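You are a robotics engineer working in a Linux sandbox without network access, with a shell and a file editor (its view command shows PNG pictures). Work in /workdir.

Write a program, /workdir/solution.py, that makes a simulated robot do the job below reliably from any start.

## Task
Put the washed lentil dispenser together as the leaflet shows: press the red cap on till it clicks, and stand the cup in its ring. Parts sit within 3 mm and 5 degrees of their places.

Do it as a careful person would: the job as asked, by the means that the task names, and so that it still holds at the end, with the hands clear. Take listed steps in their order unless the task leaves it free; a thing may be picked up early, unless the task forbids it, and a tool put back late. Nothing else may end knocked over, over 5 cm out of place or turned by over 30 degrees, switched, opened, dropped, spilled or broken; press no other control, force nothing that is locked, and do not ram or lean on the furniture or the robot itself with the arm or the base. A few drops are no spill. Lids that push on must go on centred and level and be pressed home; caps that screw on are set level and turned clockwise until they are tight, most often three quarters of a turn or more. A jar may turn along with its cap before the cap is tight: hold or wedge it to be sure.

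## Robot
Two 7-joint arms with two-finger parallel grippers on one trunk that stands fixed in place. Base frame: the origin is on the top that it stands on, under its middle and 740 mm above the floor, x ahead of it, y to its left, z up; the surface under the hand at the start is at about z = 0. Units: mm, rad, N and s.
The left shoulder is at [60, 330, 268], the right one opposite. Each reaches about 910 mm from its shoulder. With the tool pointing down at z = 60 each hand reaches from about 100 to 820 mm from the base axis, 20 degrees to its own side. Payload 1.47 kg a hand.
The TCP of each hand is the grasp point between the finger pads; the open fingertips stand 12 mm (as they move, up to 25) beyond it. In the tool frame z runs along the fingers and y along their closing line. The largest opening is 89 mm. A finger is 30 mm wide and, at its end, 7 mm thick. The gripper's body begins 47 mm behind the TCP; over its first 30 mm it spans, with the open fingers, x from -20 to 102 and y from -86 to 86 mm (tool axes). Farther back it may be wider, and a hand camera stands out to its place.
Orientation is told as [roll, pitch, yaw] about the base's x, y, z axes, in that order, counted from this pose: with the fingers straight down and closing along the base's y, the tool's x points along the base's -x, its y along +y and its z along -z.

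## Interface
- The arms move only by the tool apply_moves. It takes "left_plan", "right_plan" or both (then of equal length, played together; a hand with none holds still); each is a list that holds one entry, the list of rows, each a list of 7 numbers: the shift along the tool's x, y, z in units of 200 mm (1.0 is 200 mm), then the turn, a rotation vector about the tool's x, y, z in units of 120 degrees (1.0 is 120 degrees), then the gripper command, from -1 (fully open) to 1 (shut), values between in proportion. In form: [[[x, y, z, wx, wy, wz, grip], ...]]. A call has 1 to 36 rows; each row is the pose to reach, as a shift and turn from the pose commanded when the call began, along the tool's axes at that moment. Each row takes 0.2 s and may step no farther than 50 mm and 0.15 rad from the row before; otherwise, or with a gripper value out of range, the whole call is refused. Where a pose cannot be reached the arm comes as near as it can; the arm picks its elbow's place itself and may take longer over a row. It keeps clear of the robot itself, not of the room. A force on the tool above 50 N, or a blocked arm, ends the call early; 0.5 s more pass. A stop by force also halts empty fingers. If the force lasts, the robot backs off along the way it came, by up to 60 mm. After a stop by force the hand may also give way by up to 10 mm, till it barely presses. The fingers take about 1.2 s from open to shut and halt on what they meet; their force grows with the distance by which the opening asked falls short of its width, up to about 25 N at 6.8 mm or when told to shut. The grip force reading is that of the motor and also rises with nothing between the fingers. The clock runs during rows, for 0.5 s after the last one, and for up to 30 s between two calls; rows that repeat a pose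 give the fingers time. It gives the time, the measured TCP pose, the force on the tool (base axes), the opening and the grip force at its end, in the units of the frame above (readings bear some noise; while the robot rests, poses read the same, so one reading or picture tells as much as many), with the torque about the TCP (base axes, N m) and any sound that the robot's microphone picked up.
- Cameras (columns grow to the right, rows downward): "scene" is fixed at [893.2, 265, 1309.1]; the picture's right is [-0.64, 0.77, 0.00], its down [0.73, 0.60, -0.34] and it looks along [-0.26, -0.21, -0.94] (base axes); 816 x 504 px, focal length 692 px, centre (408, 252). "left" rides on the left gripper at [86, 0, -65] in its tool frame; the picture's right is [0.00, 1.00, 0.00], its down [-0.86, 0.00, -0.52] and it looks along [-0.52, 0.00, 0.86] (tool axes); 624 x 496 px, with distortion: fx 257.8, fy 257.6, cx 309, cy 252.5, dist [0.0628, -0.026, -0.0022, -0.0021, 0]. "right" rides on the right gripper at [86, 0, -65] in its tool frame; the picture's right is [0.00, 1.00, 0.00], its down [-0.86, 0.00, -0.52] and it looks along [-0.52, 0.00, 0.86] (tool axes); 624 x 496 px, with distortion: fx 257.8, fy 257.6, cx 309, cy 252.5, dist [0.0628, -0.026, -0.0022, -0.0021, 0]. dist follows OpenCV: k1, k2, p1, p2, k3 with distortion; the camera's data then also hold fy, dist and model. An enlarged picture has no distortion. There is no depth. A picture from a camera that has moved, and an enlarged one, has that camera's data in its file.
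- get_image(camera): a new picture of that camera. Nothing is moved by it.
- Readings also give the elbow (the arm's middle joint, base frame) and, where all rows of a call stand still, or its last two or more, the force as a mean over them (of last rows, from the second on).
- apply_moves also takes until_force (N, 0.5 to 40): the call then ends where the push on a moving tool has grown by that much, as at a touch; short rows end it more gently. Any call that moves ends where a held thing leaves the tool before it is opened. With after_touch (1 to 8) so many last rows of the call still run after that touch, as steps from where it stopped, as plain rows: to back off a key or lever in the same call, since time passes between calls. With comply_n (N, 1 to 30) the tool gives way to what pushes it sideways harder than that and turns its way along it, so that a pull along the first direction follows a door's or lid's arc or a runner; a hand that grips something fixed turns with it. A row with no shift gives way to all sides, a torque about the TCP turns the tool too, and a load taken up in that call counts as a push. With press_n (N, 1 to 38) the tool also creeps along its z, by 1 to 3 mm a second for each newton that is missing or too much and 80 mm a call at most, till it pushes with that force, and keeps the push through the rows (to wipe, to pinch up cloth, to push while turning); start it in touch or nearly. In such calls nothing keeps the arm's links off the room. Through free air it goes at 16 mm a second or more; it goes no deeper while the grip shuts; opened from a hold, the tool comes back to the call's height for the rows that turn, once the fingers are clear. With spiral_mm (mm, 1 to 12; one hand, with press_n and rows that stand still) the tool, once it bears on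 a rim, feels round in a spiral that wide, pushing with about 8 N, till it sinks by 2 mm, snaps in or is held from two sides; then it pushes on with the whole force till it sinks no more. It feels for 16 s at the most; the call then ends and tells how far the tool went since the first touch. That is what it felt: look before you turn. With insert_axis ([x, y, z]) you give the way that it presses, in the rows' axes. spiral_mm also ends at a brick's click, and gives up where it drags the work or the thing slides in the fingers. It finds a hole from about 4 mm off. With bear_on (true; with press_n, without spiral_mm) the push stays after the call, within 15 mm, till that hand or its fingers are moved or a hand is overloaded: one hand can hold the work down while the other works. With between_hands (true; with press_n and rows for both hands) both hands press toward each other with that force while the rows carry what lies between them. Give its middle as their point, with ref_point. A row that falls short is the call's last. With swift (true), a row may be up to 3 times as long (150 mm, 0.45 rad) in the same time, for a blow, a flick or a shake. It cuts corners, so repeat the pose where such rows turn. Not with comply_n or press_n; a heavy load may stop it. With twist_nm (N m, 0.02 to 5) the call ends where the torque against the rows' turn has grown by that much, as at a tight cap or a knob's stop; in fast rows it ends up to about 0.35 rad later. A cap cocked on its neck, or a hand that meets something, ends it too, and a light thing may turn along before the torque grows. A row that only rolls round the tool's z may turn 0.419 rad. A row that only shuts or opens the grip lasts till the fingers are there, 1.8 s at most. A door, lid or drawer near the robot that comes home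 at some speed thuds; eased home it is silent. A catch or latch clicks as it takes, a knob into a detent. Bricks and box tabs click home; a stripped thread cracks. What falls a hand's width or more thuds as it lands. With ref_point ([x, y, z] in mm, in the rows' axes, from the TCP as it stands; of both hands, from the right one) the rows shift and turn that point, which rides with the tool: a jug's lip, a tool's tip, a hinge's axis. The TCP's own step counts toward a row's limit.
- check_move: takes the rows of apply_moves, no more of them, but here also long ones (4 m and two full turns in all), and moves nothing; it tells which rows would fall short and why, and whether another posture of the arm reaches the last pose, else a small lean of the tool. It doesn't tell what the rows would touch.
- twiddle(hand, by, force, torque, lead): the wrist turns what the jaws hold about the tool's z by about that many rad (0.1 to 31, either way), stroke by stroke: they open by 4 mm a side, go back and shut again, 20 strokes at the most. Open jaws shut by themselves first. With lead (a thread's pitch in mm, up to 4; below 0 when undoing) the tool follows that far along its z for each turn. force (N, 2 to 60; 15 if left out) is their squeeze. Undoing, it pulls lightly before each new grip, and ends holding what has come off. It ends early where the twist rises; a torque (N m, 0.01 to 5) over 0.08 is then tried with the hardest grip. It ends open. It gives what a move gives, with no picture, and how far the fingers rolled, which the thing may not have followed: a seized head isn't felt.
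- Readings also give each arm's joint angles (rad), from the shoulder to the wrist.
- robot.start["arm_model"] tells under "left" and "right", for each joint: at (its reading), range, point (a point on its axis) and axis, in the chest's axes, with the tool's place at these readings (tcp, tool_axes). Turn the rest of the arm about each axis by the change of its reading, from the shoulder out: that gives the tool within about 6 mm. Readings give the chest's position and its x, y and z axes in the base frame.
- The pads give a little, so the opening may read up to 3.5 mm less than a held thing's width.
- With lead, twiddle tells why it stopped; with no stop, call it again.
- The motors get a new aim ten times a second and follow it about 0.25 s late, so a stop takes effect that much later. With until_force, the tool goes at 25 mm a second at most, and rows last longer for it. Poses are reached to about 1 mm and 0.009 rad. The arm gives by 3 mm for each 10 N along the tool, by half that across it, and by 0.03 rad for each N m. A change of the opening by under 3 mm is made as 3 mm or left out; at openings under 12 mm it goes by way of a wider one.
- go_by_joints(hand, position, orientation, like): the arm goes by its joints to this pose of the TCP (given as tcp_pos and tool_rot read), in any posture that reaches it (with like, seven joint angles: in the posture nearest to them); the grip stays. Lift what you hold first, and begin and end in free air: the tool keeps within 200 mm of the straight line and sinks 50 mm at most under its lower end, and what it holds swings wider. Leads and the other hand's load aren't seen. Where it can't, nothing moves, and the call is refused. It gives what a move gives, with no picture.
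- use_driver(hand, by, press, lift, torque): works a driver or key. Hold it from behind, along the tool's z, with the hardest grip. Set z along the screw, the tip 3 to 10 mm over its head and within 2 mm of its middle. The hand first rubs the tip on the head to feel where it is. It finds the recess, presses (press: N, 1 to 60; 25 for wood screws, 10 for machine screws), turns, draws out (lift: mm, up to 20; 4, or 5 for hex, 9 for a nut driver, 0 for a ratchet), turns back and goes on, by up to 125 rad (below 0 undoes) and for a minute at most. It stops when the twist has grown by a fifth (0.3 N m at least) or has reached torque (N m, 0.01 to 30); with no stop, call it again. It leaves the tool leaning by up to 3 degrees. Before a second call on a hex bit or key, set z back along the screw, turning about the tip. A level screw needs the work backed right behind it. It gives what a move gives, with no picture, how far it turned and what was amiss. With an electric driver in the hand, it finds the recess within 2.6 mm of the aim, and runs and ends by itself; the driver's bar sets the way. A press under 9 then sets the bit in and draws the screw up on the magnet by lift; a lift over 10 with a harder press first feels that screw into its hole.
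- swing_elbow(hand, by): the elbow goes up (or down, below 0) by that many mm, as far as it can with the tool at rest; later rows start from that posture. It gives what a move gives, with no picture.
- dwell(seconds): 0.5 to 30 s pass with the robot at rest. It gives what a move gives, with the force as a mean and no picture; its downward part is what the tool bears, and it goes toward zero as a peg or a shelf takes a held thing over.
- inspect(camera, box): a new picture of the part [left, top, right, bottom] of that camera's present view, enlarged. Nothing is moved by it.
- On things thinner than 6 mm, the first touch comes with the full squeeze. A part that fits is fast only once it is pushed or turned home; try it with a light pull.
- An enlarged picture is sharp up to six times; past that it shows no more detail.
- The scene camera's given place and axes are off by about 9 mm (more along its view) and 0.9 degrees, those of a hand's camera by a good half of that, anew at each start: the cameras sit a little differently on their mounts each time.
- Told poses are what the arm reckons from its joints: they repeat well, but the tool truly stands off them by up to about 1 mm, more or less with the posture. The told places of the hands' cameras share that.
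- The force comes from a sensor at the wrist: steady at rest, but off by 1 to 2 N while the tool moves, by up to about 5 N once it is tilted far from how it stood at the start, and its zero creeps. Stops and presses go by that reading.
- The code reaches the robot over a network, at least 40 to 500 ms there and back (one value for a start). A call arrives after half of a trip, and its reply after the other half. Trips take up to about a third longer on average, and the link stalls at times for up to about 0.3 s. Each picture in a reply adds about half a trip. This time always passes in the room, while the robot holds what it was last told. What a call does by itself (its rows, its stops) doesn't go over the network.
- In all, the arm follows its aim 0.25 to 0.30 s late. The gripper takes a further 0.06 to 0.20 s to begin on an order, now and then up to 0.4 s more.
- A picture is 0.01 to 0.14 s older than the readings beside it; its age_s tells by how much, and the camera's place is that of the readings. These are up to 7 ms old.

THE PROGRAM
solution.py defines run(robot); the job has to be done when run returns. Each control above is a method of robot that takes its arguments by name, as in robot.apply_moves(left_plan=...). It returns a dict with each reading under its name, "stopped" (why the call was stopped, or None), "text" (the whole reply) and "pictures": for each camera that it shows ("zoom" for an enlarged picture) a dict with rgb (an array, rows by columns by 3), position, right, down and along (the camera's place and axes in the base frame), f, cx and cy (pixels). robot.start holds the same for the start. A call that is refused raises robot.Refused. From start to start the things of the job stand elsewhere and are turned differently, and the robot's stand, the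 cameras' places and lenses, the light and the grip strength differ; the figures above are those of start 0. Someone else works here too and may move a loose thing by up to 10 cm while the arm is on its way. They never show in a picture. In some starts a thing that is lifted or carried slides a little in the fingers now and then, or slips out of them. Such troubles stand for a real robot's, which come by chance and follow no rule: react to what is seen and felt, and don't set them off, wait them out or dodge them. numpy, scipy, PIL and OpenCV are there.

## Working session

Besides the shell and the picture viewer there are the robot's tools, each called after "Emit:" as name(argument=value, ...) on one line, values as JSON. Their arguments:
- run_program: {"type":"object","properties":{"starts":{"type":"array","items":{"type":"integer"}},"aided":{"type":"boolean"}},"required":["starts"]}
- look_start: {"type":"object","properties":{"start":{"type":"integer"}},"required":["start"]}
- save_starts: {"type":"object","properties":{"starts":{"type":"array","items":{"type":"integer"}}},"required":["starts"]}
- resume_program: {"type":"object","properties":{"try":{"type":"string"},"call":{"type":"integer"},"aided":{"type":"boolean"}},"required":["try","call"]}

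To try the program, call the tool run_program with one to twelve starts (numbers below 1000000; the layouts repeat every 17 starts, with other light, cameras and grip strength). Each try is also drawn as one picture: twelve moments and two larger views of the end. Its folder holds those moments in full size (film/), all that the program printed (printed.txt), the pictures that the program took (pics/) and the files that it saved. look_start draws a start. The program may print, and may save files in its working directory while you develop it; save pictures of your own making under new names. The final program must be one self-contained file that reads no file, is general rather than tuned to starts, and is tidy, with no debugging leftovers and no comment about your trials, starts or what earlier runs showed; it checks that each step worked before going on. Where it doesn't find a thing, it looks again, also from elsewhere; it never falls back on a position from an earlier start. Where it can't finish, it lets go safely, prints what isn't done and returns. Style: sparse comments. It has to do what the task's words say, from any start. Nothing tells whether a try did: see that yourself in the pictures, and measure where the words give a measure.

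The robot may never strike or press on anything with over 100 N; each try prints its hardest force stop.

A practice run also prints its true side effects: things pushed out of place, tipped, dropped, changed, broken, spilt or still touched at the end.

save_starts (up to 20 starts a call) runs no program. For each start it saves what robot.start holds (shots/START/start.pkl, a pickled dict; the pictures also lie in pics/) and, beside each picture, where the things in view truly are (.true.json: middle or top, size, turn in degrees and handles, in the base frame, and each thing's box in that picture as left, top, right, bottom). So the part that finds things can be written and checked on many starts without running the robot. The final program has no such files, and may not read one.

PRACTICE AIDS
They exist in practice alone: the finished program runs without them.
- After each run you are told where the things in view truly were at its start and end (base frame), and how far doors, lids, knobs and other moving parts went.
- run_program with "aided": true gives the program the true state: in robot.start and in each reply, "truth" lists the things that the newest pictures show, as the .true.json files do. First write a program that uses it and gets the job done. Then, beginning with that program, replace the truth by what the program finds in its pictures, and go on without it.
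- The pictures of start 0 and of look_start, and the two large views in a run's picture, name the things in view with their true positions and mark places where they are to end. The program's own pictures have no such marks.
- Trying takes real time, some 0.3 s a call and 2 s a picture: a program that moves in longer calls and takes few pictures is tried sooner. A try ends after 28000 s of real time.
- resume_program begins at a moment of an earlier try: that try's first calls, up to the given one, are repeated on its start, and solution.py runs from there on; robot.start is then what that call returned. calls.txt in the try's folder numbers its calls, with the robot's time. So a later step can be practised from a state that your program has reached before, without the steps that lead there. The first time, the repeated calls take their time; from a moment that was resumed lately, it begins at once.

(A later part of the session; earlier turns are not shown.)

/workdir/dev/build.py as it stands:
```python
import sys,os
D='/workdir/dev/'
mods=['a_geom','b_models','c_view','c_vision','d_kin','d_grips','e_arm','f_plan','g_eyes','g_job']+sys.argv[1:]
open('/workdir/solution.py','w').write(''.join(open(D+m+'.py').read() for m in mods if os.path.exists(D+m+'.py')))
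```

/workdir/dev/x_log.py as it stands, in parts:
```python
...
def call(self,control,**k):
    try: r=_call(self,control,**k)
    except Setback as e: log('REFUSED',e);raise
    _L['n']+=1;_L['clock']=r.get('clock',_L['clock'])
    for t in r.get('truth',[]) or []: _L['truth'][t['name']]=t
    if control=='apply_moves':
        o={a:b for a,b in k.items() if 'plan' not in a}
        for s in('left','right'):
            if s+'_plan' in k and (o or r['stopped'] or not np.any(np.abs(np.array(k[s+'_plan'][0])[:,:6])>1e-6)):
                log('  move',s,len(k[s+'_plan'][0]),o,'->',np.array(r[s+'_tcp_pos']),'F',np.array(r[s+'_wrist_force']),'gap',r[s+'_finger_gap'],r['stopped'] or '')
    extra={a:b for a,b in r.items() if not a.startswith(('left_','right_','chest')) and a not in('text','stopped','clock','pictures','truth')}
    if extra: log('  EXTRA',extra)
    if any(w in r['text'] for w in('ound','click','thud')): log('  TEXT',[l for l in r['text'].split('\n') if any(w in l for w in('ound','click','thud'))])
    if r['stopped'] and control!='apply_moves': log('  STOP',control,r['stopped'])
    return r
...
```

Emit:
run_program(starts=[10,11], aided=true)

```text
start 10: the program crashed; ended at 12 s after 7 calls; force stops 0; side effects: none; picture: runs/011_start10/film.png
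truly, at the start (base frame, mm): dispenser stand middle [471.0, 48.0, 52.0], turned 19.0 degrees; drip tray middle [653.0, -345.0, 20.0], turned -162.0 degrees; wheel housing middle [455.0, 240.0, 49.0], turned 90.0 degrees; paddle wheel middle [456.0, 340.0, 39.0], turned 0.0 degrees; knob axle middle [540.0, 318.0, 28.0], turned 92.0 degrees; lentil hopper middle [368.0, -327.0, 52.0], turned 24.0 degrees; stone sieve middle [569.0, -185.0, 20.0], turned 163.0 degrees; hopper lid middle [637.0, -25.0, 15.0], turned 167.0 degrees; portion cup middle [663.0, 139.0, 24.0], turned 7.0 degrees; axle cap middle [584.0, 231.0, 20.0], turned -179.0 degrees; dispenser leaflet middle [194.0, -13.0, 133.0], turned 90.0 degrees; wheel board middle [525.0, 320.0, 20.0], turned 90.0 degrees; hopper board middle [532.0, -260.0, 5.0], turned 93.0 degrees
truly, at the end (base frame, mm): dispenser stand middle [471.0, 48.0, 52.0], turned 19.0 degrees; drip tray middle [653.0, -345.0, 20.0], turned -162.0 degrees; wheel housing middle [455.0, 240.0, 49.0], turned 90.0 degrees; paddle wheel middle [456.0, 340.0, 39.0], turned 0.0 degrees; knob axle middle [540.0, 318.0, 28.0], turned 92.0 degrees; lentil hopper middle [368.0, -327.0, 52.0], turned 24.0 degrees; stone sieve middle [569.0, -185.0, 20.0], turned 163.0 degrees; hopper lid middle [637.0, -25.0, 15.0], turned 167.0 degrees; portion cup middle [663.0, 139.0, 24.0], turned 7.0 degrees; axle cap middle [584.0, 231.0, 20.0], turned -179.0 degrees; teal t-shirt middle [287.0, -554.0, 40.0], its own corners (two of the hem, then the upper outer ends) [[226.0, -580.0, 5.0], [277.0, -533.0, 5.0], [394.0, -566.0, 5.0], [311.0, -594.0, 5.0]], the middle of its top edge [303.0, -573.0, 83.0], 17% lying open; clothes basket middle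 [305.0, -542.0, 45.0], turned 90.0 degrees; wheel board middle [525.0, 320.0, 20.0], turned 90.0 degrees
Traceback (most recent call last):
  File "solution.py", line 1582, in run
    try: _run(robot)
         ~~~~^^^^^^^
  File "solution.py", line 1501, in run
    job.eyes.survey()
    ~~~~~~~~~~~~~~~^^
  File "solution.py", line 1561, in g
    try: r=f(self,*a,**k)
           ~^^^^^^^^^^^^^
  File "solution.py", line 1303, in survey
    overviews = [self.overview(arm, np.array([530, 290 * arm.outward, 20.0])) for arm in self.arms]
                 ~~~~~~~~~~~~~^^^^^^^^^^^^^^^^^^^^^^^^^^^^^^^^^^^^^^^^^^^^^^^
  File "solution.py", line 1274, in overview
    views.append(arm.look(centre + square(230, 350, 0)))
                 ~~~~~~~~^^^^^^^^^^^^^^^^^^^^^^^^^^^^^^
  File "solution.py", line 1536, in look
    v=_look(self,points);v.n=_L['n'];v.pic=self.link.reading['pictures']['zoom'];return v
  File "solution.py", line 1064, in look
    reply = self.link.call("inspect", camera=self.side, box=[*map(float, middle - half), *map(float, middle + half)])
  File "solution.py", line 1529, in call
    if extra: log('  EXTRA',extra)
              ~~~^^^^^^^^^^^^^^^^^
  File "solution.py", line 1512, in log
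    def log(*a): print('[%d %.0fs cpu%.0f]'%(_L['n'],_L['clock'],time.process_time()-_L['t0']),*a,file=_f,flush=True)
                 ~~~~~^^^^^^^^^^^^^^^^^^^^^^^^^^^^^^^^^^^^^^^^^^^^^^^^^^^^^^^^^^^^^^^^^^^^^^^^^^^^^^^^^^^^^^^^^^^^^^^
TypeError: say() got an unexpected keyword argument 'file'

During handling of the above exception, another exception occurred:

Traceback (most recent call last):
  File "solution.py", line 1583, in run
    except Exception: log(traceback.format_exc());_print(traceback.format_exc()[-400:])
                      ~~~^^^^^^^^^^^^^^^^^^^^^^^^
  File "solution.py", line 1512, in log
    def log(*a): print('[%d %.0fs cpu%.0f]'%(_L['n'],_L['clock'],time.process_time()-_L['t0']),*a,file=_f,flush=True)
                 ~~~~~^^^^^^^^^^^^^^^^^^^^^^^^^^^^^^^^^^^^^^^^^^^^^^^^^^^^^^^^^^^^^^^^^^^^^^^^^^^^^^^^^^^^^^^^^^^^^^^
TypeError: say() got an unexpected keyword argument 'file'

start 11: the program crashed; ended at 11 s after 7 calls; force stops 0; side effects: none; picture: runs/011_start11/film.png
truly, at the start (base frame, mm): dispenser stand middle [461.0, -77.0, 52.0], turned -144.0 degrees; drip tray middle [606.0, -497.0, 20.0], turned 46.0 degrees; wheel housing middle [449.0, 167.0, 49.0], turned -145.0 degrees; paddle wheel middle [459.0, 248.0, 39.0], turned -3.0 degrees; knob axle middle [542.0, 222.0, 28.0], turned 88.0 degrees; lentil hopper middle [367.0, -323.0, 53.0], turned 19.0 degrees; stone sieve middle [651.0, -326.0, 20.0], turned 57.0 degrees; hopper lid middle [661.0, -136.0, 15.0], turned -55.0 degrees; portion cup middle [666.0, 308.0, 36.0], turned -125.0 degrees; axle cap middle [582.0, 134.0, 20.0], turned 178.0 degrees; wheel board middle [527.0, 225.0, 20.0], turned 87.0 degrees; dispenser leaflet middle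 [182.0, -42.0, 133.0], turned 84.0 degrees; hopper board middle [525.0, -360.0, 5.0], turned 90.0 degrees
truly, at the end (base frame, mm): dispenser stand middle [461.0, -77.0, 52.0], turned -144.0 degrees; drip tray middle [606.0, -497.0, 20.0], turned 46.0 degrees; wheel housing middle [449.0, 167.0, 49.0], turned -145.0 degrees; paddle wheel middle [459.0, 248.0, 39.0], turned -3.0 degrees; knob axle middle [542.0, 222.0, 28.0], turned 88.0 degrees; lentil hopper middle [367.0, -323.0, 53.0], turned 19.0 degrees; stone sieve middle [651.0, -326.0, 20.0], turned 57.0 degrees; hopper lid middle [661.0, -136.0, 15.0], turned -55.0 degrees; portion cup middle [666.0, 308.0, 36.0], turned -125.0 degrees; axle cap middle [582.0, 134.0, 20.0], turned 178.0 degrees; hopper board middle [525.0, -360.0, 5.0], turned 90.0 degrees
Traceback (most recent call last):
  File "solution.py", line 1582, in run
    try: _run(robot)
         ~~~~^^^^^^^
  File "solution.py", line 1501, in run
    job.eyes.survey()
    ~~~~~~~~~~~~~~~^^
  File "solution.py", line 1561, in g
    try: r=f(self,*a,**k)
           ~^^^^^^^^^^^^^
  File "solution.py", line 1303, in survey
    overviews = [self.overview(arm, np.array([530, 290 * arm.outward, 20.0])) for arm in self.arms]
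                 ~~~~~~~~~~~~~^^^^^^^^^^^^^^^^^^^^^^^^^^^^^^^^^^^^^^^^^^^^^^^
  File "solution.py", line 1274, in overview
    views.append(arm.look(centre + square(230, 350, 0)))
                 ~~~~~~~~^^^^^^^^^^^^^^^^^^^^^^^^^^^^^^
  File "solution.py", line 1536, in look
    v=_look(self,points);v.n=_L['n'];v.pic=self.link.reading['pictures']['zoom'];return v
  File "solution.py", line 1064, in look
    reply = self.link.call("inspect", camera=self.side, box=[*map(float, middle - half), *map(float, middle + half)])
  File "solution.py", line 1529, in call
    if extra: log('  EXTRA',extra)
              ~~~^^^^^^^^^^^^^^^^^
  File "solution.py", line 1512, in log
    def log(*a): print('[%d %.0fs cpu%.0f]'%(_L['n'],_L['clock'],time.process_time()-_L['t0']),*a,file=_f,flush=True)
                 ~~~~~^^^^^^^^^^^^^^^^^^^^^^^^^^^^^^^^^^^^^^^^^^^^^^^^^^^^^^^^^^^^^^^^^^^^^^^^^^^^^^^^^^^^^^^^^^^^^^^
TypeError: say() got an unexpected keyword argument 'file'

During handling of the above exception, another exception occurred:

Traceback (most recent call last):
  File "solution.py", line 1583, in run
    except Exception: log(traceback.format_exc());_print(traceback.format_exc()[-400:])
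                      ~~~^^^^^^^^^^^^^^^^^^^^^^^^
  File "solution.py", line 1512, in log
    def log(*a): print('[%d %.0fs cpu%.0f]'%(_L['n'],_L['clock'],time.process_time()-_L['t0']),*a,file=_f,flush=True)
                 ~~~~~^^^^^^^^^^^^^^^^^^^^^^^^^^^^^^^^^^^^^^^^^^^^^^^^^^^^^^^^^^^^^^^^^^^^^^^^^^^^^^^^^^^^^^^^^^^^^^^
TypeError: say() got an unexpected keyword argument 'file'
```

```bash
cd /workdir/dev; sed -i "s/^def log(\*a): print(/def log(*a): _print(/" x_log.py; sed -i "s/not in('text','stopped','clock','pictures','truth')/not in('text','stopped','clock','pictures','truth','chest position','chest axes')/" x_log.py; python build.py x_log
```

```text
(no output)
```

Emit:
run_program(starts=[10,11], aided=true)

```text
start 10: the program ran to its end; ended at 209 s after 144 calls; force stops 0; side effects: disp housing is still touched; picture: runs/012_start10/film.png
truly, at the start (base frame, mm): dispenser stand middle [471.0, 48.0, 52.0], turned 19.0 degrees; drip tray middle [653.0, -345.0, 20.0], turned -162.0 degrees; wheel housing middle [455.0, 240.0, 49.0], turned 90.0 degrees; paddle wheel middle [456.0, 340.0, 39.0], turned 0.0 degrees; knob axle middle [540.0, 318.0, 28.0], turned 92.0 degrees; lentil hopper middle [368.0, -327.0, 52.0], turned 24.0 degrees; stone sieve middle [569.0, -185.0, 20.0], turned 163.0 degrees; hopper lid middle [637.0, -25.0, 15.0], turned 167.0 degrees; portion cup middle [663.0, 139.0, 24.0], turned 7.0 degrees; axle cap middle [584.0, 231.0, 20.0], turned -179.0 degrees; dispenser leaflet middle [194.0, -13.0, 133.0], turned 90.0 degrees; wheel board middle [525.0, 320.0, 20.0], turned 90.0 degrees; hopper board middle [532.0, -260.0, 5.0], turned 93.0 degrees
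truly, at the end (base frame, mm): dispenser stand middle [471.0, 48.0, 52.0], turned 19.0 degrees; drip tray middle [474.0, 39.0, 25.0], turned 18.0 degrees; wheel housing middle [477.0, 280.0, 49.0], turned 83.0 degrees; paddle wheel middle [456.0, 340.0, 39.0], turned 0.0 degrees; knob axle middle [540.0, 318.0, 28.0], turned 94.0 degrees; lentil hopper middle [368.0, -327.0, 52.0], turned 24.0 degrees; stone sieve middle [569.0, -185.0, 20.0], turned 163.0 degrees; hopper lid middle [637.0, -25.0, 15.0], turned 167.0 degrees; portion cup middle [663.0, 139.0, 24.0], turned 7.0 degrees; axle cap middle [584.0, 231.0, 20.0], turned -180.0 degrees; wheel board middle [525.0, 320.0, 20.0], turned 90.0 degrees; dispenser leaflet middle [194.0, -13.0, 133.0], turned 90.0 degrees; teal t-shirt middle [287.0, -554.0, 40.0], its own corners (two of the hem, then the upper outer ends) [[226.0, -580.0, 5.0], [277.0, -533.0, 5.0], [394.0, -566.0, 5.0], [311.0, -594.0, 5.0]], the middle of its top edge [303.0, -573.0, 83.0], 17% lying open; clothes basket middle [305.0, -542.0, 45.0], turned 90.0 degrees; hopper board middle [532.0, -260.0, 5.0], turned 93.0 degrees
tray before release [ 0.1 -2.5  2.3  0.  -0.   0. ]
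ob.do(name)
    ~~~~~~^^^^^^
  File "solution.py", line 1561, in g
    try: r=f(self,*a,**k)
           ~^^^^^^^^^^^^^
  File "solution.py", line 1493, in do
    self.take(name, take)
    ~~~~~~~~~^^^^^^^^^^^^
  File "solution.py", line 1430, in take
    raise Setback(f"the fingers met something on their way to the {name}")
<run_path>.Setback: the fingers met something on their way to the housing

calls 144 clock 208.9 cpu 35

start 11: the program ran to its end; ended at 379 s after 305 calls; force stops 0; side effects: none; picture: runs/012_start11/film.png
truly, at the start (base frame, mm): dispenser stand middle [461.0, -77.0, 52.0], turned -144.0 degrees; drip tray middle [606.0, -497.0, 20.0], turned 46.0 degrees; wheel housing middle [449.0, 167.0, 49.0], turned -145.0 degrees; paddle wheel middle [459.0, 248.0, 39.0], turned -3.0 degrees; knob axle middle [542.0, 222.0, 28.0], turned 88.0 degrees; lentil hopper middle [367.0, -323.0, 53.0], turned 19.0 degrees; stone sieve middle [651.0, -326.0, 20.0], turned 57.0 degrees; hopper lid middle [661.0, -136.0, 15.0], turned -55.0 degrees; portion cup middle [666.0, 308.0, 36.0], turned -125.0 degrees; axle cap middle [582.0, 134.0, 20.0], turned 178.0 degrees; wheel board middle [527.0, 225.0, 20.0], turned 87.0 degrees; dispenser leaflet middle [182.0, -42.0, 133.0], turned 84.0 degrees; hopper board middle [525.0, -360.0, 5.0], turned 90.0 degrees
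truly, at the end (base frame, mm): dispenser stand middle [461.0, -77.0, 52.0], turned -144.0 degrees; drip tray middle [419.0, -18.0, 25.0], turned -145.0 degrees; wheel housing middle [462.0, -79.0, 129.0], turned -144.0 degrees; paddle wheel middle [462.0, -79.0, 137.0], turned 126.0 degrees; knob axle middle [458.0, -82.0, 137.0], turned 126.0 degrees; lentil hopper middle [367.0, -323.0, 53.0], turned 19.0 degrees; stone sieve middle [651.0, -326.0, 20.0], turned 57.0 degrees; hopper lid middle [661.0, -136.0, 15.0], turned -55.0 degrees; portion cup middle [665.0, 309.0, 36.0], turned -125.0 degrees; axle cap middle [583.0, 133.0, 20.0], turned -2.0 degrees; dispenser leaflet middle [208.0, -53.0, 133.0], turned 91.0 degrees; hopper board middle [525.0, -360.0, 5.0], turned 90.0 degrees; wheel board middle [526.0, 225.0, 20.0], turned 88.0 degrees
tray before release [-38.9  52.    2.7  -0.   -0.   -0. ]
housing before release [-0.5  0.2 -0.3  0.  -0.   0. ]
wheel before release [ 0.5  0.1 -0.2 -0.   0.   0. ]
axle before release [-0.1  0.3 -0.5 -0.  -0.   0. ]
calls 305 clock 378.9 cpu 60
```

```bash
cd /workdir; cut -c1-210 runs/012_start11/log.txt | grep -v EXTRA; grep EXTRA runs/012_start11/log.txt | head -3
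```

```text
[31 25s cpu2] match stand [ 332. -660.   13.]  2 q 0.20 seen 0.63 true-err [ -91.8 -558.5    3.2] yaw -180.0/-144.0 tilt 0.1/0
[31 25s cpu3] match stand [ 428. -100.   13.]  3 q 0.40 seen 1.23 true-err [-7.  -6.7 -3. ] yaw -144.2/-144.0 tilt 0.7/0
[31 25s cpu4] match stand [456. -48.  13.]  3 q 0.36 seen 0.66 true-err [ 6.1 -2.6 -3.9] yaw -143.5/-144.0 tilt 0.3/0
[31 25s cpu5] match stand [ 592. -116.   13.]  1 q 0.06 seen 0.31 true-err [138.1  27.2  -1.2] yaw 114.0/-144.0 tilt 0.0/0
[45 48s cpu6] calibrated left [-5.1  3.2 -1.9] [-0.   0.2  0. ] true-err [ 1.2  0.5 -0.4] yaw -143.5/-144.0 tilt 0.2/0
[60 68s cpu7] calibrated right [-5.4 -2.   3. ] [ 0.7 -0.3 -0.3] true-err [ 0.3 -0.5 -0.9] yaw -143.7/-144.0 tilt 0.1/0
[63 72s cpu8] match leaflet [190   0 130]  1 q 0.54 seen 1.00 true-err [ -0.4 -10.6  -3.5] yaw 86.6/87.0 tilt 0.1/0
[67 77s cpu8] match basket [ 305 -600   80]  1 q 0.31 seen 0.90 
[67 77s cpu10] match sieve [ 656. -332.   22.]  3 q 0.63 seen 2.36 true-err [-0.2 -1.4  0.4] yaw 57.3/57.0 tilt 0.7/0
[67 77s cpu11] match wheel [460. 248.  38.]  3 q 0.35 seen 1.86 true-err [ 1.  -0.4  0.5] yaw 87.6/-3.0 tilt 7.2/90
[67 77s cpu11] match wheel [444. 548.  38.]  3 q 0.19 seen 1.80 true-err [-19.2 287.   -3.8] yaw 176.9/-3.0 tilt 13.8/90
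[67 77s cpu12] match wheel [496. 548.  38.]  3 q 0.16 seen 1.83 true-err [ 38.2 285.4  -5.1] yaw 178.2/-3.0 tilt 15.2/90
[67 77s cpu13] match wheel [ 612. -356.   38.]  4 q 0.28 seen 1.52 true-err [ 163.1 -591.2   -9.2] yaw 146.9/-3.0 tilt 2.9/90
[67 77s cpu13] match wheel [460. 248.  38.] upset 3 q 0.20 seen 2.09 true-err [ 1.8 12.1 -9.5] yaw -89.5/-3.0 tilt 76.6/90
[67 77s cpu14] match wheel [444. 548.  38.] upset 3 q 0.15 seen 2.21 true-err [ -7.2 292.3 -10.7] yaw -77.3/-3.0 tilt 91.0/90
[67 77s cpu14] match wheel [496. 548.  38.] upset 3 q 0.14 seen 1.97 true-err [ 29.7 288.8  -7. ] yaw -2.9/-3.0 tilt 89.0/90
[67 77s cpu15] match wheel [ 612. -356.   38.] upset 4 q 0.23 seen 1.99 true-err [ 156.3 -596.8   -8.1] yaw -179.8/-3.0 tilt 75.0/90
[67 77s cpu16] match cup [688. 296.  35.]  3 q 0.37 seen 2.41 true-err [ 2.2 -0.2  0.4] yaw -124.8/-125.0 tilt 16.2/16
[67 77s cpu16] match cup [648. 340.  35.]  3 q 0.37 seen 2.41 true-err [ 2.4 -0.2  0.2] yaw -124.9/-125.0 tilt 16.0/16
[67 77s cpu19] match cup [688. 296.  35.] upset 3 q 0.28 seen 2.13 true-err [ 45.3 -16.6 -12.2] yaw 86.5/-125.0 tilt 16.6/16
[67 77s cpu21] match cup [648. 340.  35.] upset 3 q 0.28 seen 1.92 true-err [ 2.8  0.6 -0.1] yaw 53.0/-125.0 tilt 165.6/16
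[67 77s cpu21] match cap [584. 132.  18.]  4 q 0.48 seen 2.85 true-err [ 2.3 -1.   0.3] yaw 87.9/178.0 tilt 0.6/90
[67 77s cpu23] match tray [ 600. -496.   14.]  3 q 0.48 seen 1.97 true-err [-0.4 -1.4  1.6] yaw 45.5/46.0 tilt 8.0/8
[67 77s cpu24] match axle [544. 256.  30.]  4 q 0.49 seen 2.72 true-err [ 1.8 -0.3  0.5] yaw 88.0/88.0 tilt 11.5/90
[67 77s cpu26] match lid [ 664. -140.   15.]  4 q 0.56 seen 2.06 true-err [ 0.4 -2.6  0.2] yaw 34.6/-55.0 tilt 0.7/0
[67 77s cpu27] match housing [468. 180.  70.]  4 q 0.47 seen 2.13 true-err [1.1 0.1 1.9] yaw 35.1/-145.0 tilt 1.8/0
[67 77s cpu27] match housing [468. 648.  70.]  2 q 0.17 seen 1.00 true-err [ -2.1 446.7  -3.3] yaw 177.9/-145.0 tilt 3.1/0
[67 77s cpu28] match housing [276. 156.  70.]  3 q 0.34 seen 1.47 true-err [-167.5  -44.8   -6.3] yaw 176.8/-145.0 tilt 14.7/0
[67 77s cpu28] match housing [436. 112.  70.]  3 q 0.29 seen 1.86 true-err [ 6.2 -8.3  1.4] yaw 35.1/-145.0 tilt 0.9/0
[67 77s cpu30] match housing [468. 180.  70.] upset 4 q 0.44 seen 2.03 true-err [ 6.6 -2.  11.6] yaw -145.1/-145.0 tilt 87.3/0
[67 77s cpu31] match housing [468. 648.  70.] upset 2 q 0.21 seen 1.17 true-err [ -2.4 444.   -8.5] yaw -1.9/-145.0 tilt 90.6/0
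[67 77s cpu32] match housing [276. 156.  70.] upset 3 q 0.39 seen 1.62 true-err [-184.7  -44.   -20.5] yaw 177.9/-145.0 tilt 104.7/0
[67 77s cpu33] match housing [436. 112.  70.] upset 3 q 0.45 seen 1.31 true-err [ 5.7 -6.5  7. ] yaw -144.9/-145.0 tilt 86.6/0
[67 77s cpu35] match hopper [ 344. -308.   55.]  3 q 0.28 seen 2.97 true-err [-0.1 -1.4  0.1] yaw 18.5/19.0 tilt 10.4/10
[67 77s cpu35] match hopper [ 412. -356.   55.]  4 q 0.11 seen 3.62 true-err [  5.5 -20.9  -1.3] yaw 8.3/19.0 tilt 20.5/10
[67 77s cpu36] match hopper [ 336. -392.   55.]  4 q 0.12 seen 3.28 true-err [-15.9 -66.2  10.2] yaw 89.1/19.0 tilt 10.0/10
[67 77s cpu37] match hopper [ 672. -500.   55.]  3 q 0.15 seen 2.53 true-err [ 332.6 -155.8    8.6] yaw 0.2/19.0 tilt 7.9/10
[67 77s cpu38] match hopper [ 344. -308.   55.] upset 3 q 0.17 seen 2.91 true-err [-23.8  -7.2 -10.5] yaw 157.7/19.0 tilt 96.4/10
[67 77s cpu40] match hopper [ 412. -356.   55.] upset 4 q 0.23 seen 3.87 true-err [ 69.2 -62.1  -4.8] yaw -90.0/19.0 tilt 83.4/10
[67 77s cpu41] match hopper [ 336. -392.   55.] upset 4 q 0.28 seen 3.43 true-err [-22.9 -51.2   0.2] yaw 147.9/19.0 tilt 96.5/10
[67 77s cpu43] match hopper [ 672. -500.   55.] upset 3 q 0.15 seen 2.56 true-err [ 329.8 -209.3   -2. ] yaw -4.9/19.0 tilt 169.1/10
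[67 77s cpu43] match right board [ 500. -360.    9.]  2 q 0.42 seen 1.79 true-err [ 1.1 -1.6 -1.2] yaw 89.9/90.0 tilt 0.1/0
[67 77s cpu43] match left board [552. 236.   9.]  2 q 0.29 seen 1.80 true-err [  2.1  -0.1 -16.1] yaw 87.6/87.0 tilt 0.1/0
[67 77s cpu44] match left board [352. 352.   9.]  2 q 0.11 seen 1.98 true-err [-113.1  134.1  -17.3] yaw 90.0/87.0 tilt 0.0/0
[67 77s cpu44] match left board [352. 120.   9.]  2 q 0.08 seen 1.88 true-err [-113.7  -89.   -16.3] yaw 177.2/87.0 tilt 0.0/0
[67 77s cpu44] STATE [] ()
[67 77s cpu46] PLAN tray right cost 0.9 grip [  0.  -57.2  36.1] z [ 0.  0. -1.] lean 8 DOWN None
[68 109s cpu46]   move right 1 {} -> [ 316.7 -601.5  494.2] F [0.  0.1 0.3] gap 50.0 
[72 114s cpu46] see tray  v72 q 0.53 seen 0.57 moved [ 0.4  0.9 -1.3] [-0.2 -1.1 -0. ] true-err [-0.2 -0.5  0.4] yaw 45.5/46.0 tilt 7.7/8
[75 116s cpu46] see tray  v75 q 0.53 seen 1.16 moved [ 0.1 -0.   0.1] [ 0.  0. -0.] true-err [-0.1 -0.6  0.5] yaw 45.5/46.0 tilt 7.7/8
[78 118s cpu46] see tray  v78 q 0.52 seen 1.62 moved [-0.   0.2 -0.2] [0.1 0.1 0. ] true-err [-0.1 -0.4  0.3] yaw 45.5/46.0 tilt 7.8/8
[82 124s cpu46]   move right 12 {'until_force': 6} -> [ 646.6 -541.    41.3] F [0.1 0.1 0. ] gap 50.0 
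[83 126s cpu46]   move right 1 {} -> [ 646.4 -541.4   41.6] F [-0.1  0.1 -0.4] gap 32.0 
[87 131s cpu46] see tray held v87 q 0.39 seen 0.26 moved [ 0.3  1.4 -0.9] [ 1.   0.7 -1.2] true-err [-0.1  1.4 -0.8] yaw 44.2/45.0 tilt 8.7/8
[91 136s cpu46] see tray held v91 q 0.41 seen 0.26 moved [-0.5  0.5 -1.7] [ 2.6  1.9 -0.3] true-err [-0.5 -1.9 -0.4] yaw -144.2/-143.0 tilt 3.0/3
[92 136s cpu46] see stand  v92 q 0.68 seen 0.08 moved [ 1.  -1.9 -0.5] [ 0.1  0.  -0.1] true-err [ 1.3 -2.5 -1.4] yaw -143.8/-144.0 tilt 0.0/0
[98 143s cpu47] see tray held v98 q 0.37 seen 0.27 moved [-0.1 -0.3  0.5] [ 0.1  0.2 -0. ] true-err [-0.7 -2.   0.1] yaw -144.1/-143.0 tilt 0.0/0
[98 143s cpu47] see stand  v98 q 0.49 seen 0.12 moved [ 1.  -0.2 -0. ] [-0.5 -0.2 -0.4] true-err [ 2.2 -2.2 -1.4] yaw -144.2/-144.0 tilt 0.6/0
[103 147s cpu47] see tray held v103 q 0.37 seen 0.26 moved [ 0.4  0.1 -0.1] [-0.  -0.1 -0. ] true-err [ 0.2 -1.4 -0.5] yaw -144.6/-143.0 tilt 1.0/1
[103 147s cpu47] see stand  v103 q 0.50 seen 0.11 moved [ 1.2 -0.   0.2] [-0.4 -0.2 -0.3] true-err [ 2.4 -2.1 -1.2] yaw -144.1/-144.0 tilt 0.5/0
[108 151s cpu47] see tray held v108 q 0.37 seen 0.27 moved [-0.4 -0.2 -0.1] [0.1 0.1 0. ] true-err [-0.3 -1.6  0. ] yaw -144.0/-143.0 tilt 0.5/0
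[108 151s cpu47] see stand  v108 q 0.50 seen 0.11 moved [0.5 0.1 0.1] [-0.4 -0.2 -0.4] true-err [ 1.7 -2.  -1.2] yaw -144.2/-144.0 tilt 0.5/0
[113 155s cpu47] see tray held v113 q 0.38 seen 0.26 moved [0.2 0.2 0.1] [ 0.1 -0.   0.1] true-err [ 0.1 -2.5  0.2] yaw -144.1/-143.0 tilt 0.5/1
[113 155s cpu47] see stand  v113 q 0.50 seen 0.12 moved [0.8 0.1 0.2] [-0.5 -0.2 -0.4] true-err [ 2.  -2.  -1.1] yaw -144.2/-144.0 tilt 0.6/0
[120 163s cpu47]   move right 36 {'until_force': 5} -> [380.8  33.4  50.7] F [-0.7 -0.8  0.9] gap 32.0 stopped in row 15 (right hand): the force on the tool changed by as much as was asked; the commanded pose n
[121 165s cpu47]   move right 36 {'until_force': 5} -> [384.2  28.8  50.5] F [-1.  -1.3  0.8] gap 32.0 stopped in row 7 (right hand): the force on the tool changed by as much as was asked; the commanded pose no
[123 166s cpu47] see tray held v123 q 0.34 seen 0.26 moved [ 0.1 -0.1  1.6] [-1.4 -1.   0.1] true-err [-0.5 -1.5 -0.3] yaw -144.7/-144.0 tilt 1.9/2
[123 166s cpu47] see stand  v123 q 0.54 seen 0.10 moved [0.3 0.6 0.1] [-0.3 -0.3 -0. ] true-err [ 1.3 -1.6 -1.3] yaw -143.8/-144.0 tilt 0.5/0
[123 166s cpu47] PRINT tray before release [-38.9  52.    2.7  -0.   -0.   -0. ]
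[124 168s cpu47]   move right 1 {} -> [385.   29.8  49.6] F [-0.4  0.3  0.2] gap 50.0 
[128 172s cpu47] see stand  v128 q 0.55 seen 0.36 moved [-0.8  1.8  0.6] [-0.2 -0.1  0.2] true-err [ 0.5 -0.5 -0.8] yaw -143.6/-144.0 tilt 0.2/0
[129 172s cpu47] see tray  v129 q 0.57 seen 0.36 moved [ 1.7 -0.1 -0. ] [ 2.7  1.6 -0.5] true-err [ 0.5 -0.4  1. ] yaw -145.0/-145.0 tilt 1.0/0
[130 173s cpu47] STATE ['tray'] ('tray',)
[130 173s cpu50] PLAN housing left cost 0.7 grip [ 0.   0.  77.9] z [ 0.  0. -1.] lean 2 DOWN None
[133 181s cpu50]   move left 1 {} -> [350.1 379.9 397.6] F [0.1 0.  0. ] gap 72.1 
[136 185s cpu50] see housing  v136 q 0.86 seen 0.48 moved [ 0.7 -0.9 -2.1] [-1.8 -1.1 -0. ] true-err [ 1.   0.4 -0.1] yaw -144.9/-145.0 tilt 0.3/0
[139 188s cpu50] see housing  v139 q 0.83 seen 0.96 moved [ 0.1 -0.1  0. ] [-0. -0. -0.] true-err [ 1.2  0.3 -0.1] yaw -144.9/-145.0 tilt 0.3/0
[142 190s cpu51] see housing  v142 q 0.77 seen 1.43 moved [0.1 0.1 0.1] [ 0. -0. -0.] true-err [1.2 0.4 0. ] yaw -144.9/-145.0 tilt 0.3/0
[146 196s cpu51]   move left 12 {'until_force': 6} -> [450.1 167.8  87. ] F [-0.2 -0.2  0. ] gap 72.1 
[147 198s cpu51]   move left 1 {} -> [449.9 167.7  87. ] F [-0.4 -0.1  0.1] gap 54.1 
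[151 203s cpu51] see housing held v151 q 0.72 seen 0.48 moved [-0.1  0.4 -0.3] [-0.   0.2 -0.1] true-err [ 0.2  0.7 -0.3] yaw -145.0/-145.0 tilt 0.3/0
[154 206s cpu51] see housing held v154 q 0.70 seen 0.48 moved [-0.2 -0.8 -0.3] [-0.2 -0.  -0. ] true-err [1.6 0.7 0. ] yaw -143.6/-144.0 tilt 0.4/0
[155 206s cpu51] see stand  v155 q 0.53 seen 0.22 moved [1.1 1.  0.9] [-0.1 -0.2  0. ] true-err [1.5 0.5 0.1] yaw -143.6/-144.0 tilt 0.4/0
[161 213s cpu51] see housing held v161 q 0.67 seen 0.48 moved [-0.1 -0.  -0.2] [0.1 0.  0. ] true-err [1.  0.5 0.6] yaw -143.6/-144.0 tilt 0.8/0
[161 213s cpu51] see stand  v161 q 0.44 seen 0.21 moved [-0.   0.2  0. ] [ 0.  0. -0.] true-err [1.4 0.7 0.1] yaw -143.6/-144.0 tilt 0.4/0
[166 217s cpu51] see housing held v166 q 0.66 seen 0.48 moved [-0.1 -0.   0. ] [0.  0.  0.1] true-err [0.5 0.4 0.2] yaw -143.5/-144.0 tilt 0.3/0
[166 217s cpu51] see stand  v166 q 0.45 seen 0.21 moved [-0.3  0.   0.2] [ 0.1  0.1 -0. ] true-err [1.2 0.5 0.3] yaw -143.6/-144.0 tilt 0.3/0
[171 222s cpu51] see housing held v171 q 0.67 seen 0.48 moved [ 0.5  0.2 -0.2] [-0.1  0.  -0. ] true-err [0.8 0.7 0.6] yaw -143.5/-144.0 tilt 0.3/0
[171 222s cpu51] see stand  v171 q 0.46 seen 0.20 moved [ 0.   0.2 -0.1] [0.1 0.  0. ] true-err [ 1.5  0.7 -0. ] yaw -143.5/-144.0 tilt 0.3/0
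[176 226s cpu52] see housing held v176 q 0.65 seen 0.48 moved [-0.1  0.1  0. ] [ 0.  -0.1 -0.1] true-err [ 0.6  0.9 -0.1] yaw -143.6/-144.0 tilt 0.5/0
[176 226s cpu52] see stand  v176 q 0.50 seen 0.20 moved [-0.2  0.2 -0. ] [ 0.   0.1 -0. ] true-err [1.4 0.7 0.1] yaw -143.6/-144.0 tilt 0.3/0
[180 232s cpu52]   move left 14 {'until_force': 5} -> [462.7 -78.3 167.5] F [ 0.1 -0.2 -0.2] gap 54.1 
[182 233s cpu52] see housing held v182 q 0.61 seen 0.44 moved [-0.5  0.  -0.1] [ 0.1  0.2 -0. ] true-err [1.1 1.  0.5] yaw -143.5/-144.0 tilt 0.3/0
[182 233s cpu52] see stand  v182 q 0.48 seen 0.21 moved [-0.1  0.3 -0. ] [ 0.1  0.  -0. ] true-err [1.4 0.8 0.1] yaw -143.6/-144.0 tilt 0.3/0
[182 233s cpu52] PRINT housing before release [-0.5  0.2 -0.3  0.  -0.   0. ]
[183 235s cpu52]   move left 1 {} -> [462.7 -78.2 167.5] F [ 0.  -0.1 -0.1] gap 72.4 
[187 239s cpu52] see stand  v187 q 0.50 seen 0.23 moved [-0.  -0.2  0.1] [0.1 0.1 0. ] true-err [1.5 0.3 0.2] yaw -143.6/-144.0 tilt 0.3/0
[188 239s cpu52] see housing  v188 q 0.79 seen 0.44 moved [ 0.  -0.3 -0.5] [-0.2  0.1 -0.1] true-err [1.3 0.6 0.1] yaw -143.6/-144.0 tilt 0.2/0
[188 239s cpu52] STATE ['tray', 'housing'] ('housing',)
[188 239s cpu53] PLAN wheel left cost 0.7 grip [ 0.   0.  36.5] z [ 0.  0. -1.] lean 7 DOWN None
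[189 242s cpu53]   move left 1 {} -> [462.1 -78.5 252.4] F [-0.1  0.  -0.2] gap 16.3 
[192 246s cpu53] see wheel  v192 q 0.52 seen 0.67 moved [-0.3  1.2 -0.1] [ 0.1 -0.2  0.1] true-err [0.6 0.7 0.3] yaw -92.3/-3.0 tilt 7.0/90
[195 248s cpu53] see wheel  v195 q 0.52 seen 1.35 moved [ 0.  -0.1  0.2] [ 0.1 -0.   0. ] true-err [0.6 0.7 0.5] yaw -92.3/-3.0 tilt 7.0/90
[198 250s cpu53] see wheel  v198 q 0.51 seen 2.00 moved [-0.1 -0.1 -0.1] [-0.1 -0.1  0. ] true-err [0.5 0.6 0.4] yaw -92.3/-3.0 tilt 6.9/90
[202 256s cpu53]   move left 12 {'until_force': 6} -> [463.5 248.3  75.9] F [ 0.  -0.3  0. ] gap 16.3 
[203 257s cpu53]   move left 1 {} -> [463.3 248.3  75.7] F [-0.2 -0.3  0.1] gap 2.7 
[207 262s cpu53] see wheel held v207 q 0.65 seen 0.39 moved [-0.2 -0.3 -1. ] [-0.   0.3  0.2] true-err [ 0.8  0.3 -0.3] yaw -92.2/-2.0 tilt 7.2/90
[210 265s cpu53] see wheel held v210 q 0.65 seen 0.39 moved [1.1 1.8 0.2] [ 0.2 -0.3 -0.2] true-err [1.2 0.1 0.3] yaw -143.7/166.0 tilt 0.5/90
[211 265s cpu53] see stand  v211 q 0.52 seen 0.26 moved [-0.6  0.1 -0.1] [-0.1  0.2  0.1] true-err [1.1 0.5 0.1] yaw -143.5/-144.0 tilt 0.4/0
[217 271s cpu54] see wheel held v217 q 0.63 seen 0.39 moved [0.3 0.3 0.1] [ 0.2 -0.1 -0. ] true-err [0.8 0.3 0.2] yaw -143.3/17.0 tilt 0.3/90
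[217 271s cpu54] see housing  v217 q 0.78 seen 0.28 moved [ 0.3 -0.6  0.6] [ 0.1 -0.2 -0. ] true-err [1.3 0.3 0.5] yaw -143.5/-144.0 tilt 0.2/0
[222 274s cpu54] see wheel held v222 q 0.63 seen 0.39 moved [ 0.2 -0.   0.2] [ 0.   0.1 -0.1] true-err [0.8 0.8 0.6] yaw -143.8/66.0 tilt 0.5/89
[222 274s cpu54] see housing  v222 q 0.78 seen 0.34 moved [ 0.5 -0.7  0.9] [ 0.1 -0.2 -0. ] true-err [1.4 0.3 0.8] yaw -143.6/-144.0 tilt 0.2/0
[227 278s cpu54] see wheel held v227 q 0.62 seen 0.39 moved [-0.1 -0.2 -0.2] [-0.   0.   0.1] true-err [1.  0.1 0.2] yaw -143.2/83.0 tilt 0.2/90
[227 278s cpu54] see housing  v227 q 0.77 seen 0.34 moved [ 0.4 -0.6  0.8] [ 0.1 -0.2  0.1] true-err [1.4 0.3 0.7] yaw -143.4/-144.0 tilt 0.2/0
[232 282s cpu54] see wheel held v232 q 0.63 seen 0.39 moved [-0.2  0.4  0.1] [-0.  0. -0.] true-err [1.3 0.8 0.7] yaw -143.3/83.0 tilt 0.2/90
[232 282s cpu54] see housing  v232 q 0.78 seen 0.34 moved [ 0.3 -0.7  0.8] [ 0.1 -0.2  0.1] true-err [1.3 0.2 0.8] yaw -143.4/-144.0 tilt 0.2/0
[236 293s cpu54]   move left 36 {'until_force': 5} -> [462.6 -78.2 183.6] F [-0.2  0.1  0. ] gap 2.7 
[237 295s cpu54]   move left 7 {'until_force': 5} -> [463.  -78.  173.8] F [-0.1  0.  -0.2] gap 2.7 
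[239 296s cpu54] see wheel held v239 q 0.52 seen 0.06 moved [ 0.2 -0.3 -0. ] [-0.7  1.1 -0.1] true-err [1.  0.3 0.3] yaw -143.3/86.0 tilt 1.3/90
[239 296s cpu54] see housing  v239 q 0.78 seen 0.33 moved [ 0.4 -0.7  0.6] [ 0.1 -0.1  0. ] true-err [1.5 0.2 0.5] yaw -143.5/-144.0 tilt 0.2/0
[239 296s cpu54] PRINT wheel before release [ 0.5  0.1 -0.2 -0.   0.   0. ]
[240 297s cpu54]   move left 1 {} -> [463.1 -78.1 174. ] F [-0.2  0.1 -0.2] gap 16.7 
[244 301s cpu54] see stand  v244 q 0.55 seen 0.23 moved [0.  0.2 0.1] [-0.1  0.1 -0. ] true-err [1.2 0.8 0.2] yaw -143.5/-144.0 tilt 0.5/0
[245 301s cpu54] see wheel  v245 q 0.59 seen 0.42 moved [-0.2  0.3  0.7] [-2.9 -3.5  0.5] true-err [2.1 0.9 1.2] yaw -142.9/127.0 tilt 4.5/90
[245 301s cpu54] STATE ['tray', 'housing', 'wheel'] ('wheel',)
[245 301s cpu59] PLAN axle left cost 2.0 grip [24.2 -4.4 16.5] z [-0.2  0.3 -1. ] lean 11 DOWN None
[246 308s cpu59]   move left 1 {} -> [462.4 -77.6 259.2] F [-0.3  0.  -0.1] gap 56.1 
[250 312s cpu59] see axle  v250 q 0.61 seen 0.60 moved [-0.6  1.  -0.7] [ 0.4  7.5 -0.3] true-err [ 1.1  0.7 -0.2] yaw 87.7/86.0 tilt 4.0/90
[253 314s cpu59] see axle  v253 q 0.62 seen 1.27 moved [-0.   0.2  0.4] [ 0.2  4.  -0.1] true-err [1.  0.9 0.2] yaw 87.5/86.0 tilt 0.1/90
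[256 318s cpu59] see axle  v256 q 0.59 seen 1.81 moved [-0.   0.2  0.3] [-0.1  0.2 -0. ] true-err [1.  1.  0.5] yaw 87.5/86.0 tilt 0.2/90
[260 324s cpu59]   move left 12 {'until_force': 6} -> [549.7 269.6  44.6] F [-0.2  0.   0.2] gap 56.1 
[261 329s cpu59]   move left 1 {} -> [550.4 269.7  45.2] F [ 1.7  2.  -0.1] gap 39.1 
[265 334s cpu59] see axle held v265 q 0.67 seen 0.42 moved [ 0.7 -0.2 -0.5] [ 1.4  0.4 -1.4] true-err [ 0.3  0.5 -0.1] yaw 86.5/-31.0 tilt 1.6/91
[270 341s cpu59] see axle held v270 q 0.68 seen 0.41 moved [ 0.8 -0.  -0.4] [-0.3 -0.2  0.2] true-err [1.4 1.2 0.5] yaw -143.7/118.0 tilt 0.7/90
[271 341s cpu60] see stand  v271 q 0.34 seen 0.28 moved [ 0.4  0.9 -1.3] [ 0.  -0.1 -0.4] true-err [ 1.4  1.6 -1.2] yaw -144.0/-144.0 tilt 0.4/0
[277 347s cpu60] see axle held v277 q 0.64 seen 0.41 moved [0.4 0.2 0.1] [-0.1  0.1  0.1] true-err [1.9 1.8 0.2] yaw -143.7/114.0 tilt 0.7/90
[277 347s cpu60] see housing  v277 q 0.35 seen 0.36 moved [ 0.7 -0.4  1.1] [-0.2  0.2  0.3] true-err [ 2.3  1.9 -0.2] yaw -143.7/-144.0 tilt 0.6/0
[282 350s cpu60] see axle held v282 q 0.63 seen 0.42 moved [-0.1  0.5 -0.1] [-0.   0.1  0. ] true-err [1.5 1.7 0.3] yaw -143.7/107.0 tilt 0.9/91
[282 350s cpu60] see housing  v282 q 0.39 seen 0.37 moved [1.1 0.1 1.3] [-0.  -0.1  0.4] true-err [2.5 2.3 0. ] yaw -143.6/-144.0 tilt 0.4/0
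[287 354s cpu60] see axle held v287 q 0.63 seen 0.41 moved [-0.1 -0.4 -0.1] [ 0.   0.1 -0. ] true-err [ 1.6  1.3 -0.1] yaw -143.7/119.0 tilt 0.5/90
[287 354s cpu60] see housing  v287 q 0.41 seen 0.37 moved [ 0.8 -0.3  1.3] [-0.  -0.1  0.2] true-err [2.1 1.9 0. ] yaw -143.8/-144.0 tilt 0.4/0
[292 358s cpu60] see axle held v292 q 0.63 seen 0.41 moved [0.2 0.1 0.1] [ 0.1  0.  -0. ] true-err [2.6 1.7 0.3] yaw -144.1/121.0 tilt 0.7/90
[292 358s cpu60] see housing  v292 q 0.40 seen 0.37 moved [ 0.9 -0.3  1.4] [-0.  -0.1  0.2] true-err [2.2 1.9 0.1] yaw -143.8/-144.0 tilt 0.4/0
[296 369s cpu60]   move left 36 {'until_force': 5} -> [ 400.  -118.5  154.2] F [-0.1  0.1 -0.8] gap 37.7 
[297 372s cpu60]   move left 15 {'until_force': 5} -> [ 418.5 -105.8  153.7] F [-0.1 -0.1 -0.7] gap 37.7 
[299 374s cpu60] see axle held v299 q 0.66 seen 0.33 moved [-0.5 -0.2  0.1] [ 0.2 -0.2  0.1] true-err [1.7 1.5 0.1] yaw -143.5/129.0 tilt 0.5/90
[299 374s cpu60] see housing  v299 q 0.74 seen 0.25 moved [ 0.6 -0.8  1.7] [ 0.1 -0.1  0.4] true-err [1.9 1.3 0.4] yaw -143.6/-144.0 tilt 0.2/0
[299 374s cpu60] PRINT axle before release [-0.1  0.3 -0.5 -0.  -0.   0. ]
[300 375s cpu60]   move left 1 {} -> [ 418.4 -105.9  153.6] F [-0.3  0.   0. ] gap 56.4 
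[304 379s cpu60] see stand  v304 q 0.38 seen 0.31 moved [-0.1 -0.3  0.6] [ 0.3 -0.1  0.4] true-err [ 1.2  1.1 -0.5] yaw -143.6/-144.0 tilt 0.2/0
[305 379s cpu60] see axle  v305 q 0.68 seen 0.37 moved [-0.3  0.8 -0.9] [-0.2  0.3 -0.5] true-err [ 1.3  1.3 -0.3] yaw -143.6/126.0 tilt 0.3/90
[305 379s cpu60] STATE ['tray', 'housing', 'wheel', 'axle'] ('axle',)
[305 379s cpu60] END
[7 11s cpu1]   EXTRA {'1.61 times; it has an f, cx and cy of its own': ''}
[10 14s cpu1]   EXTRA {'1.61 times; it has an f, cx and cy of its own': ''}
[11 14s cpu1]   EXTRA {'4.31 times; it has an f, cx and cy of its own': ''}
```

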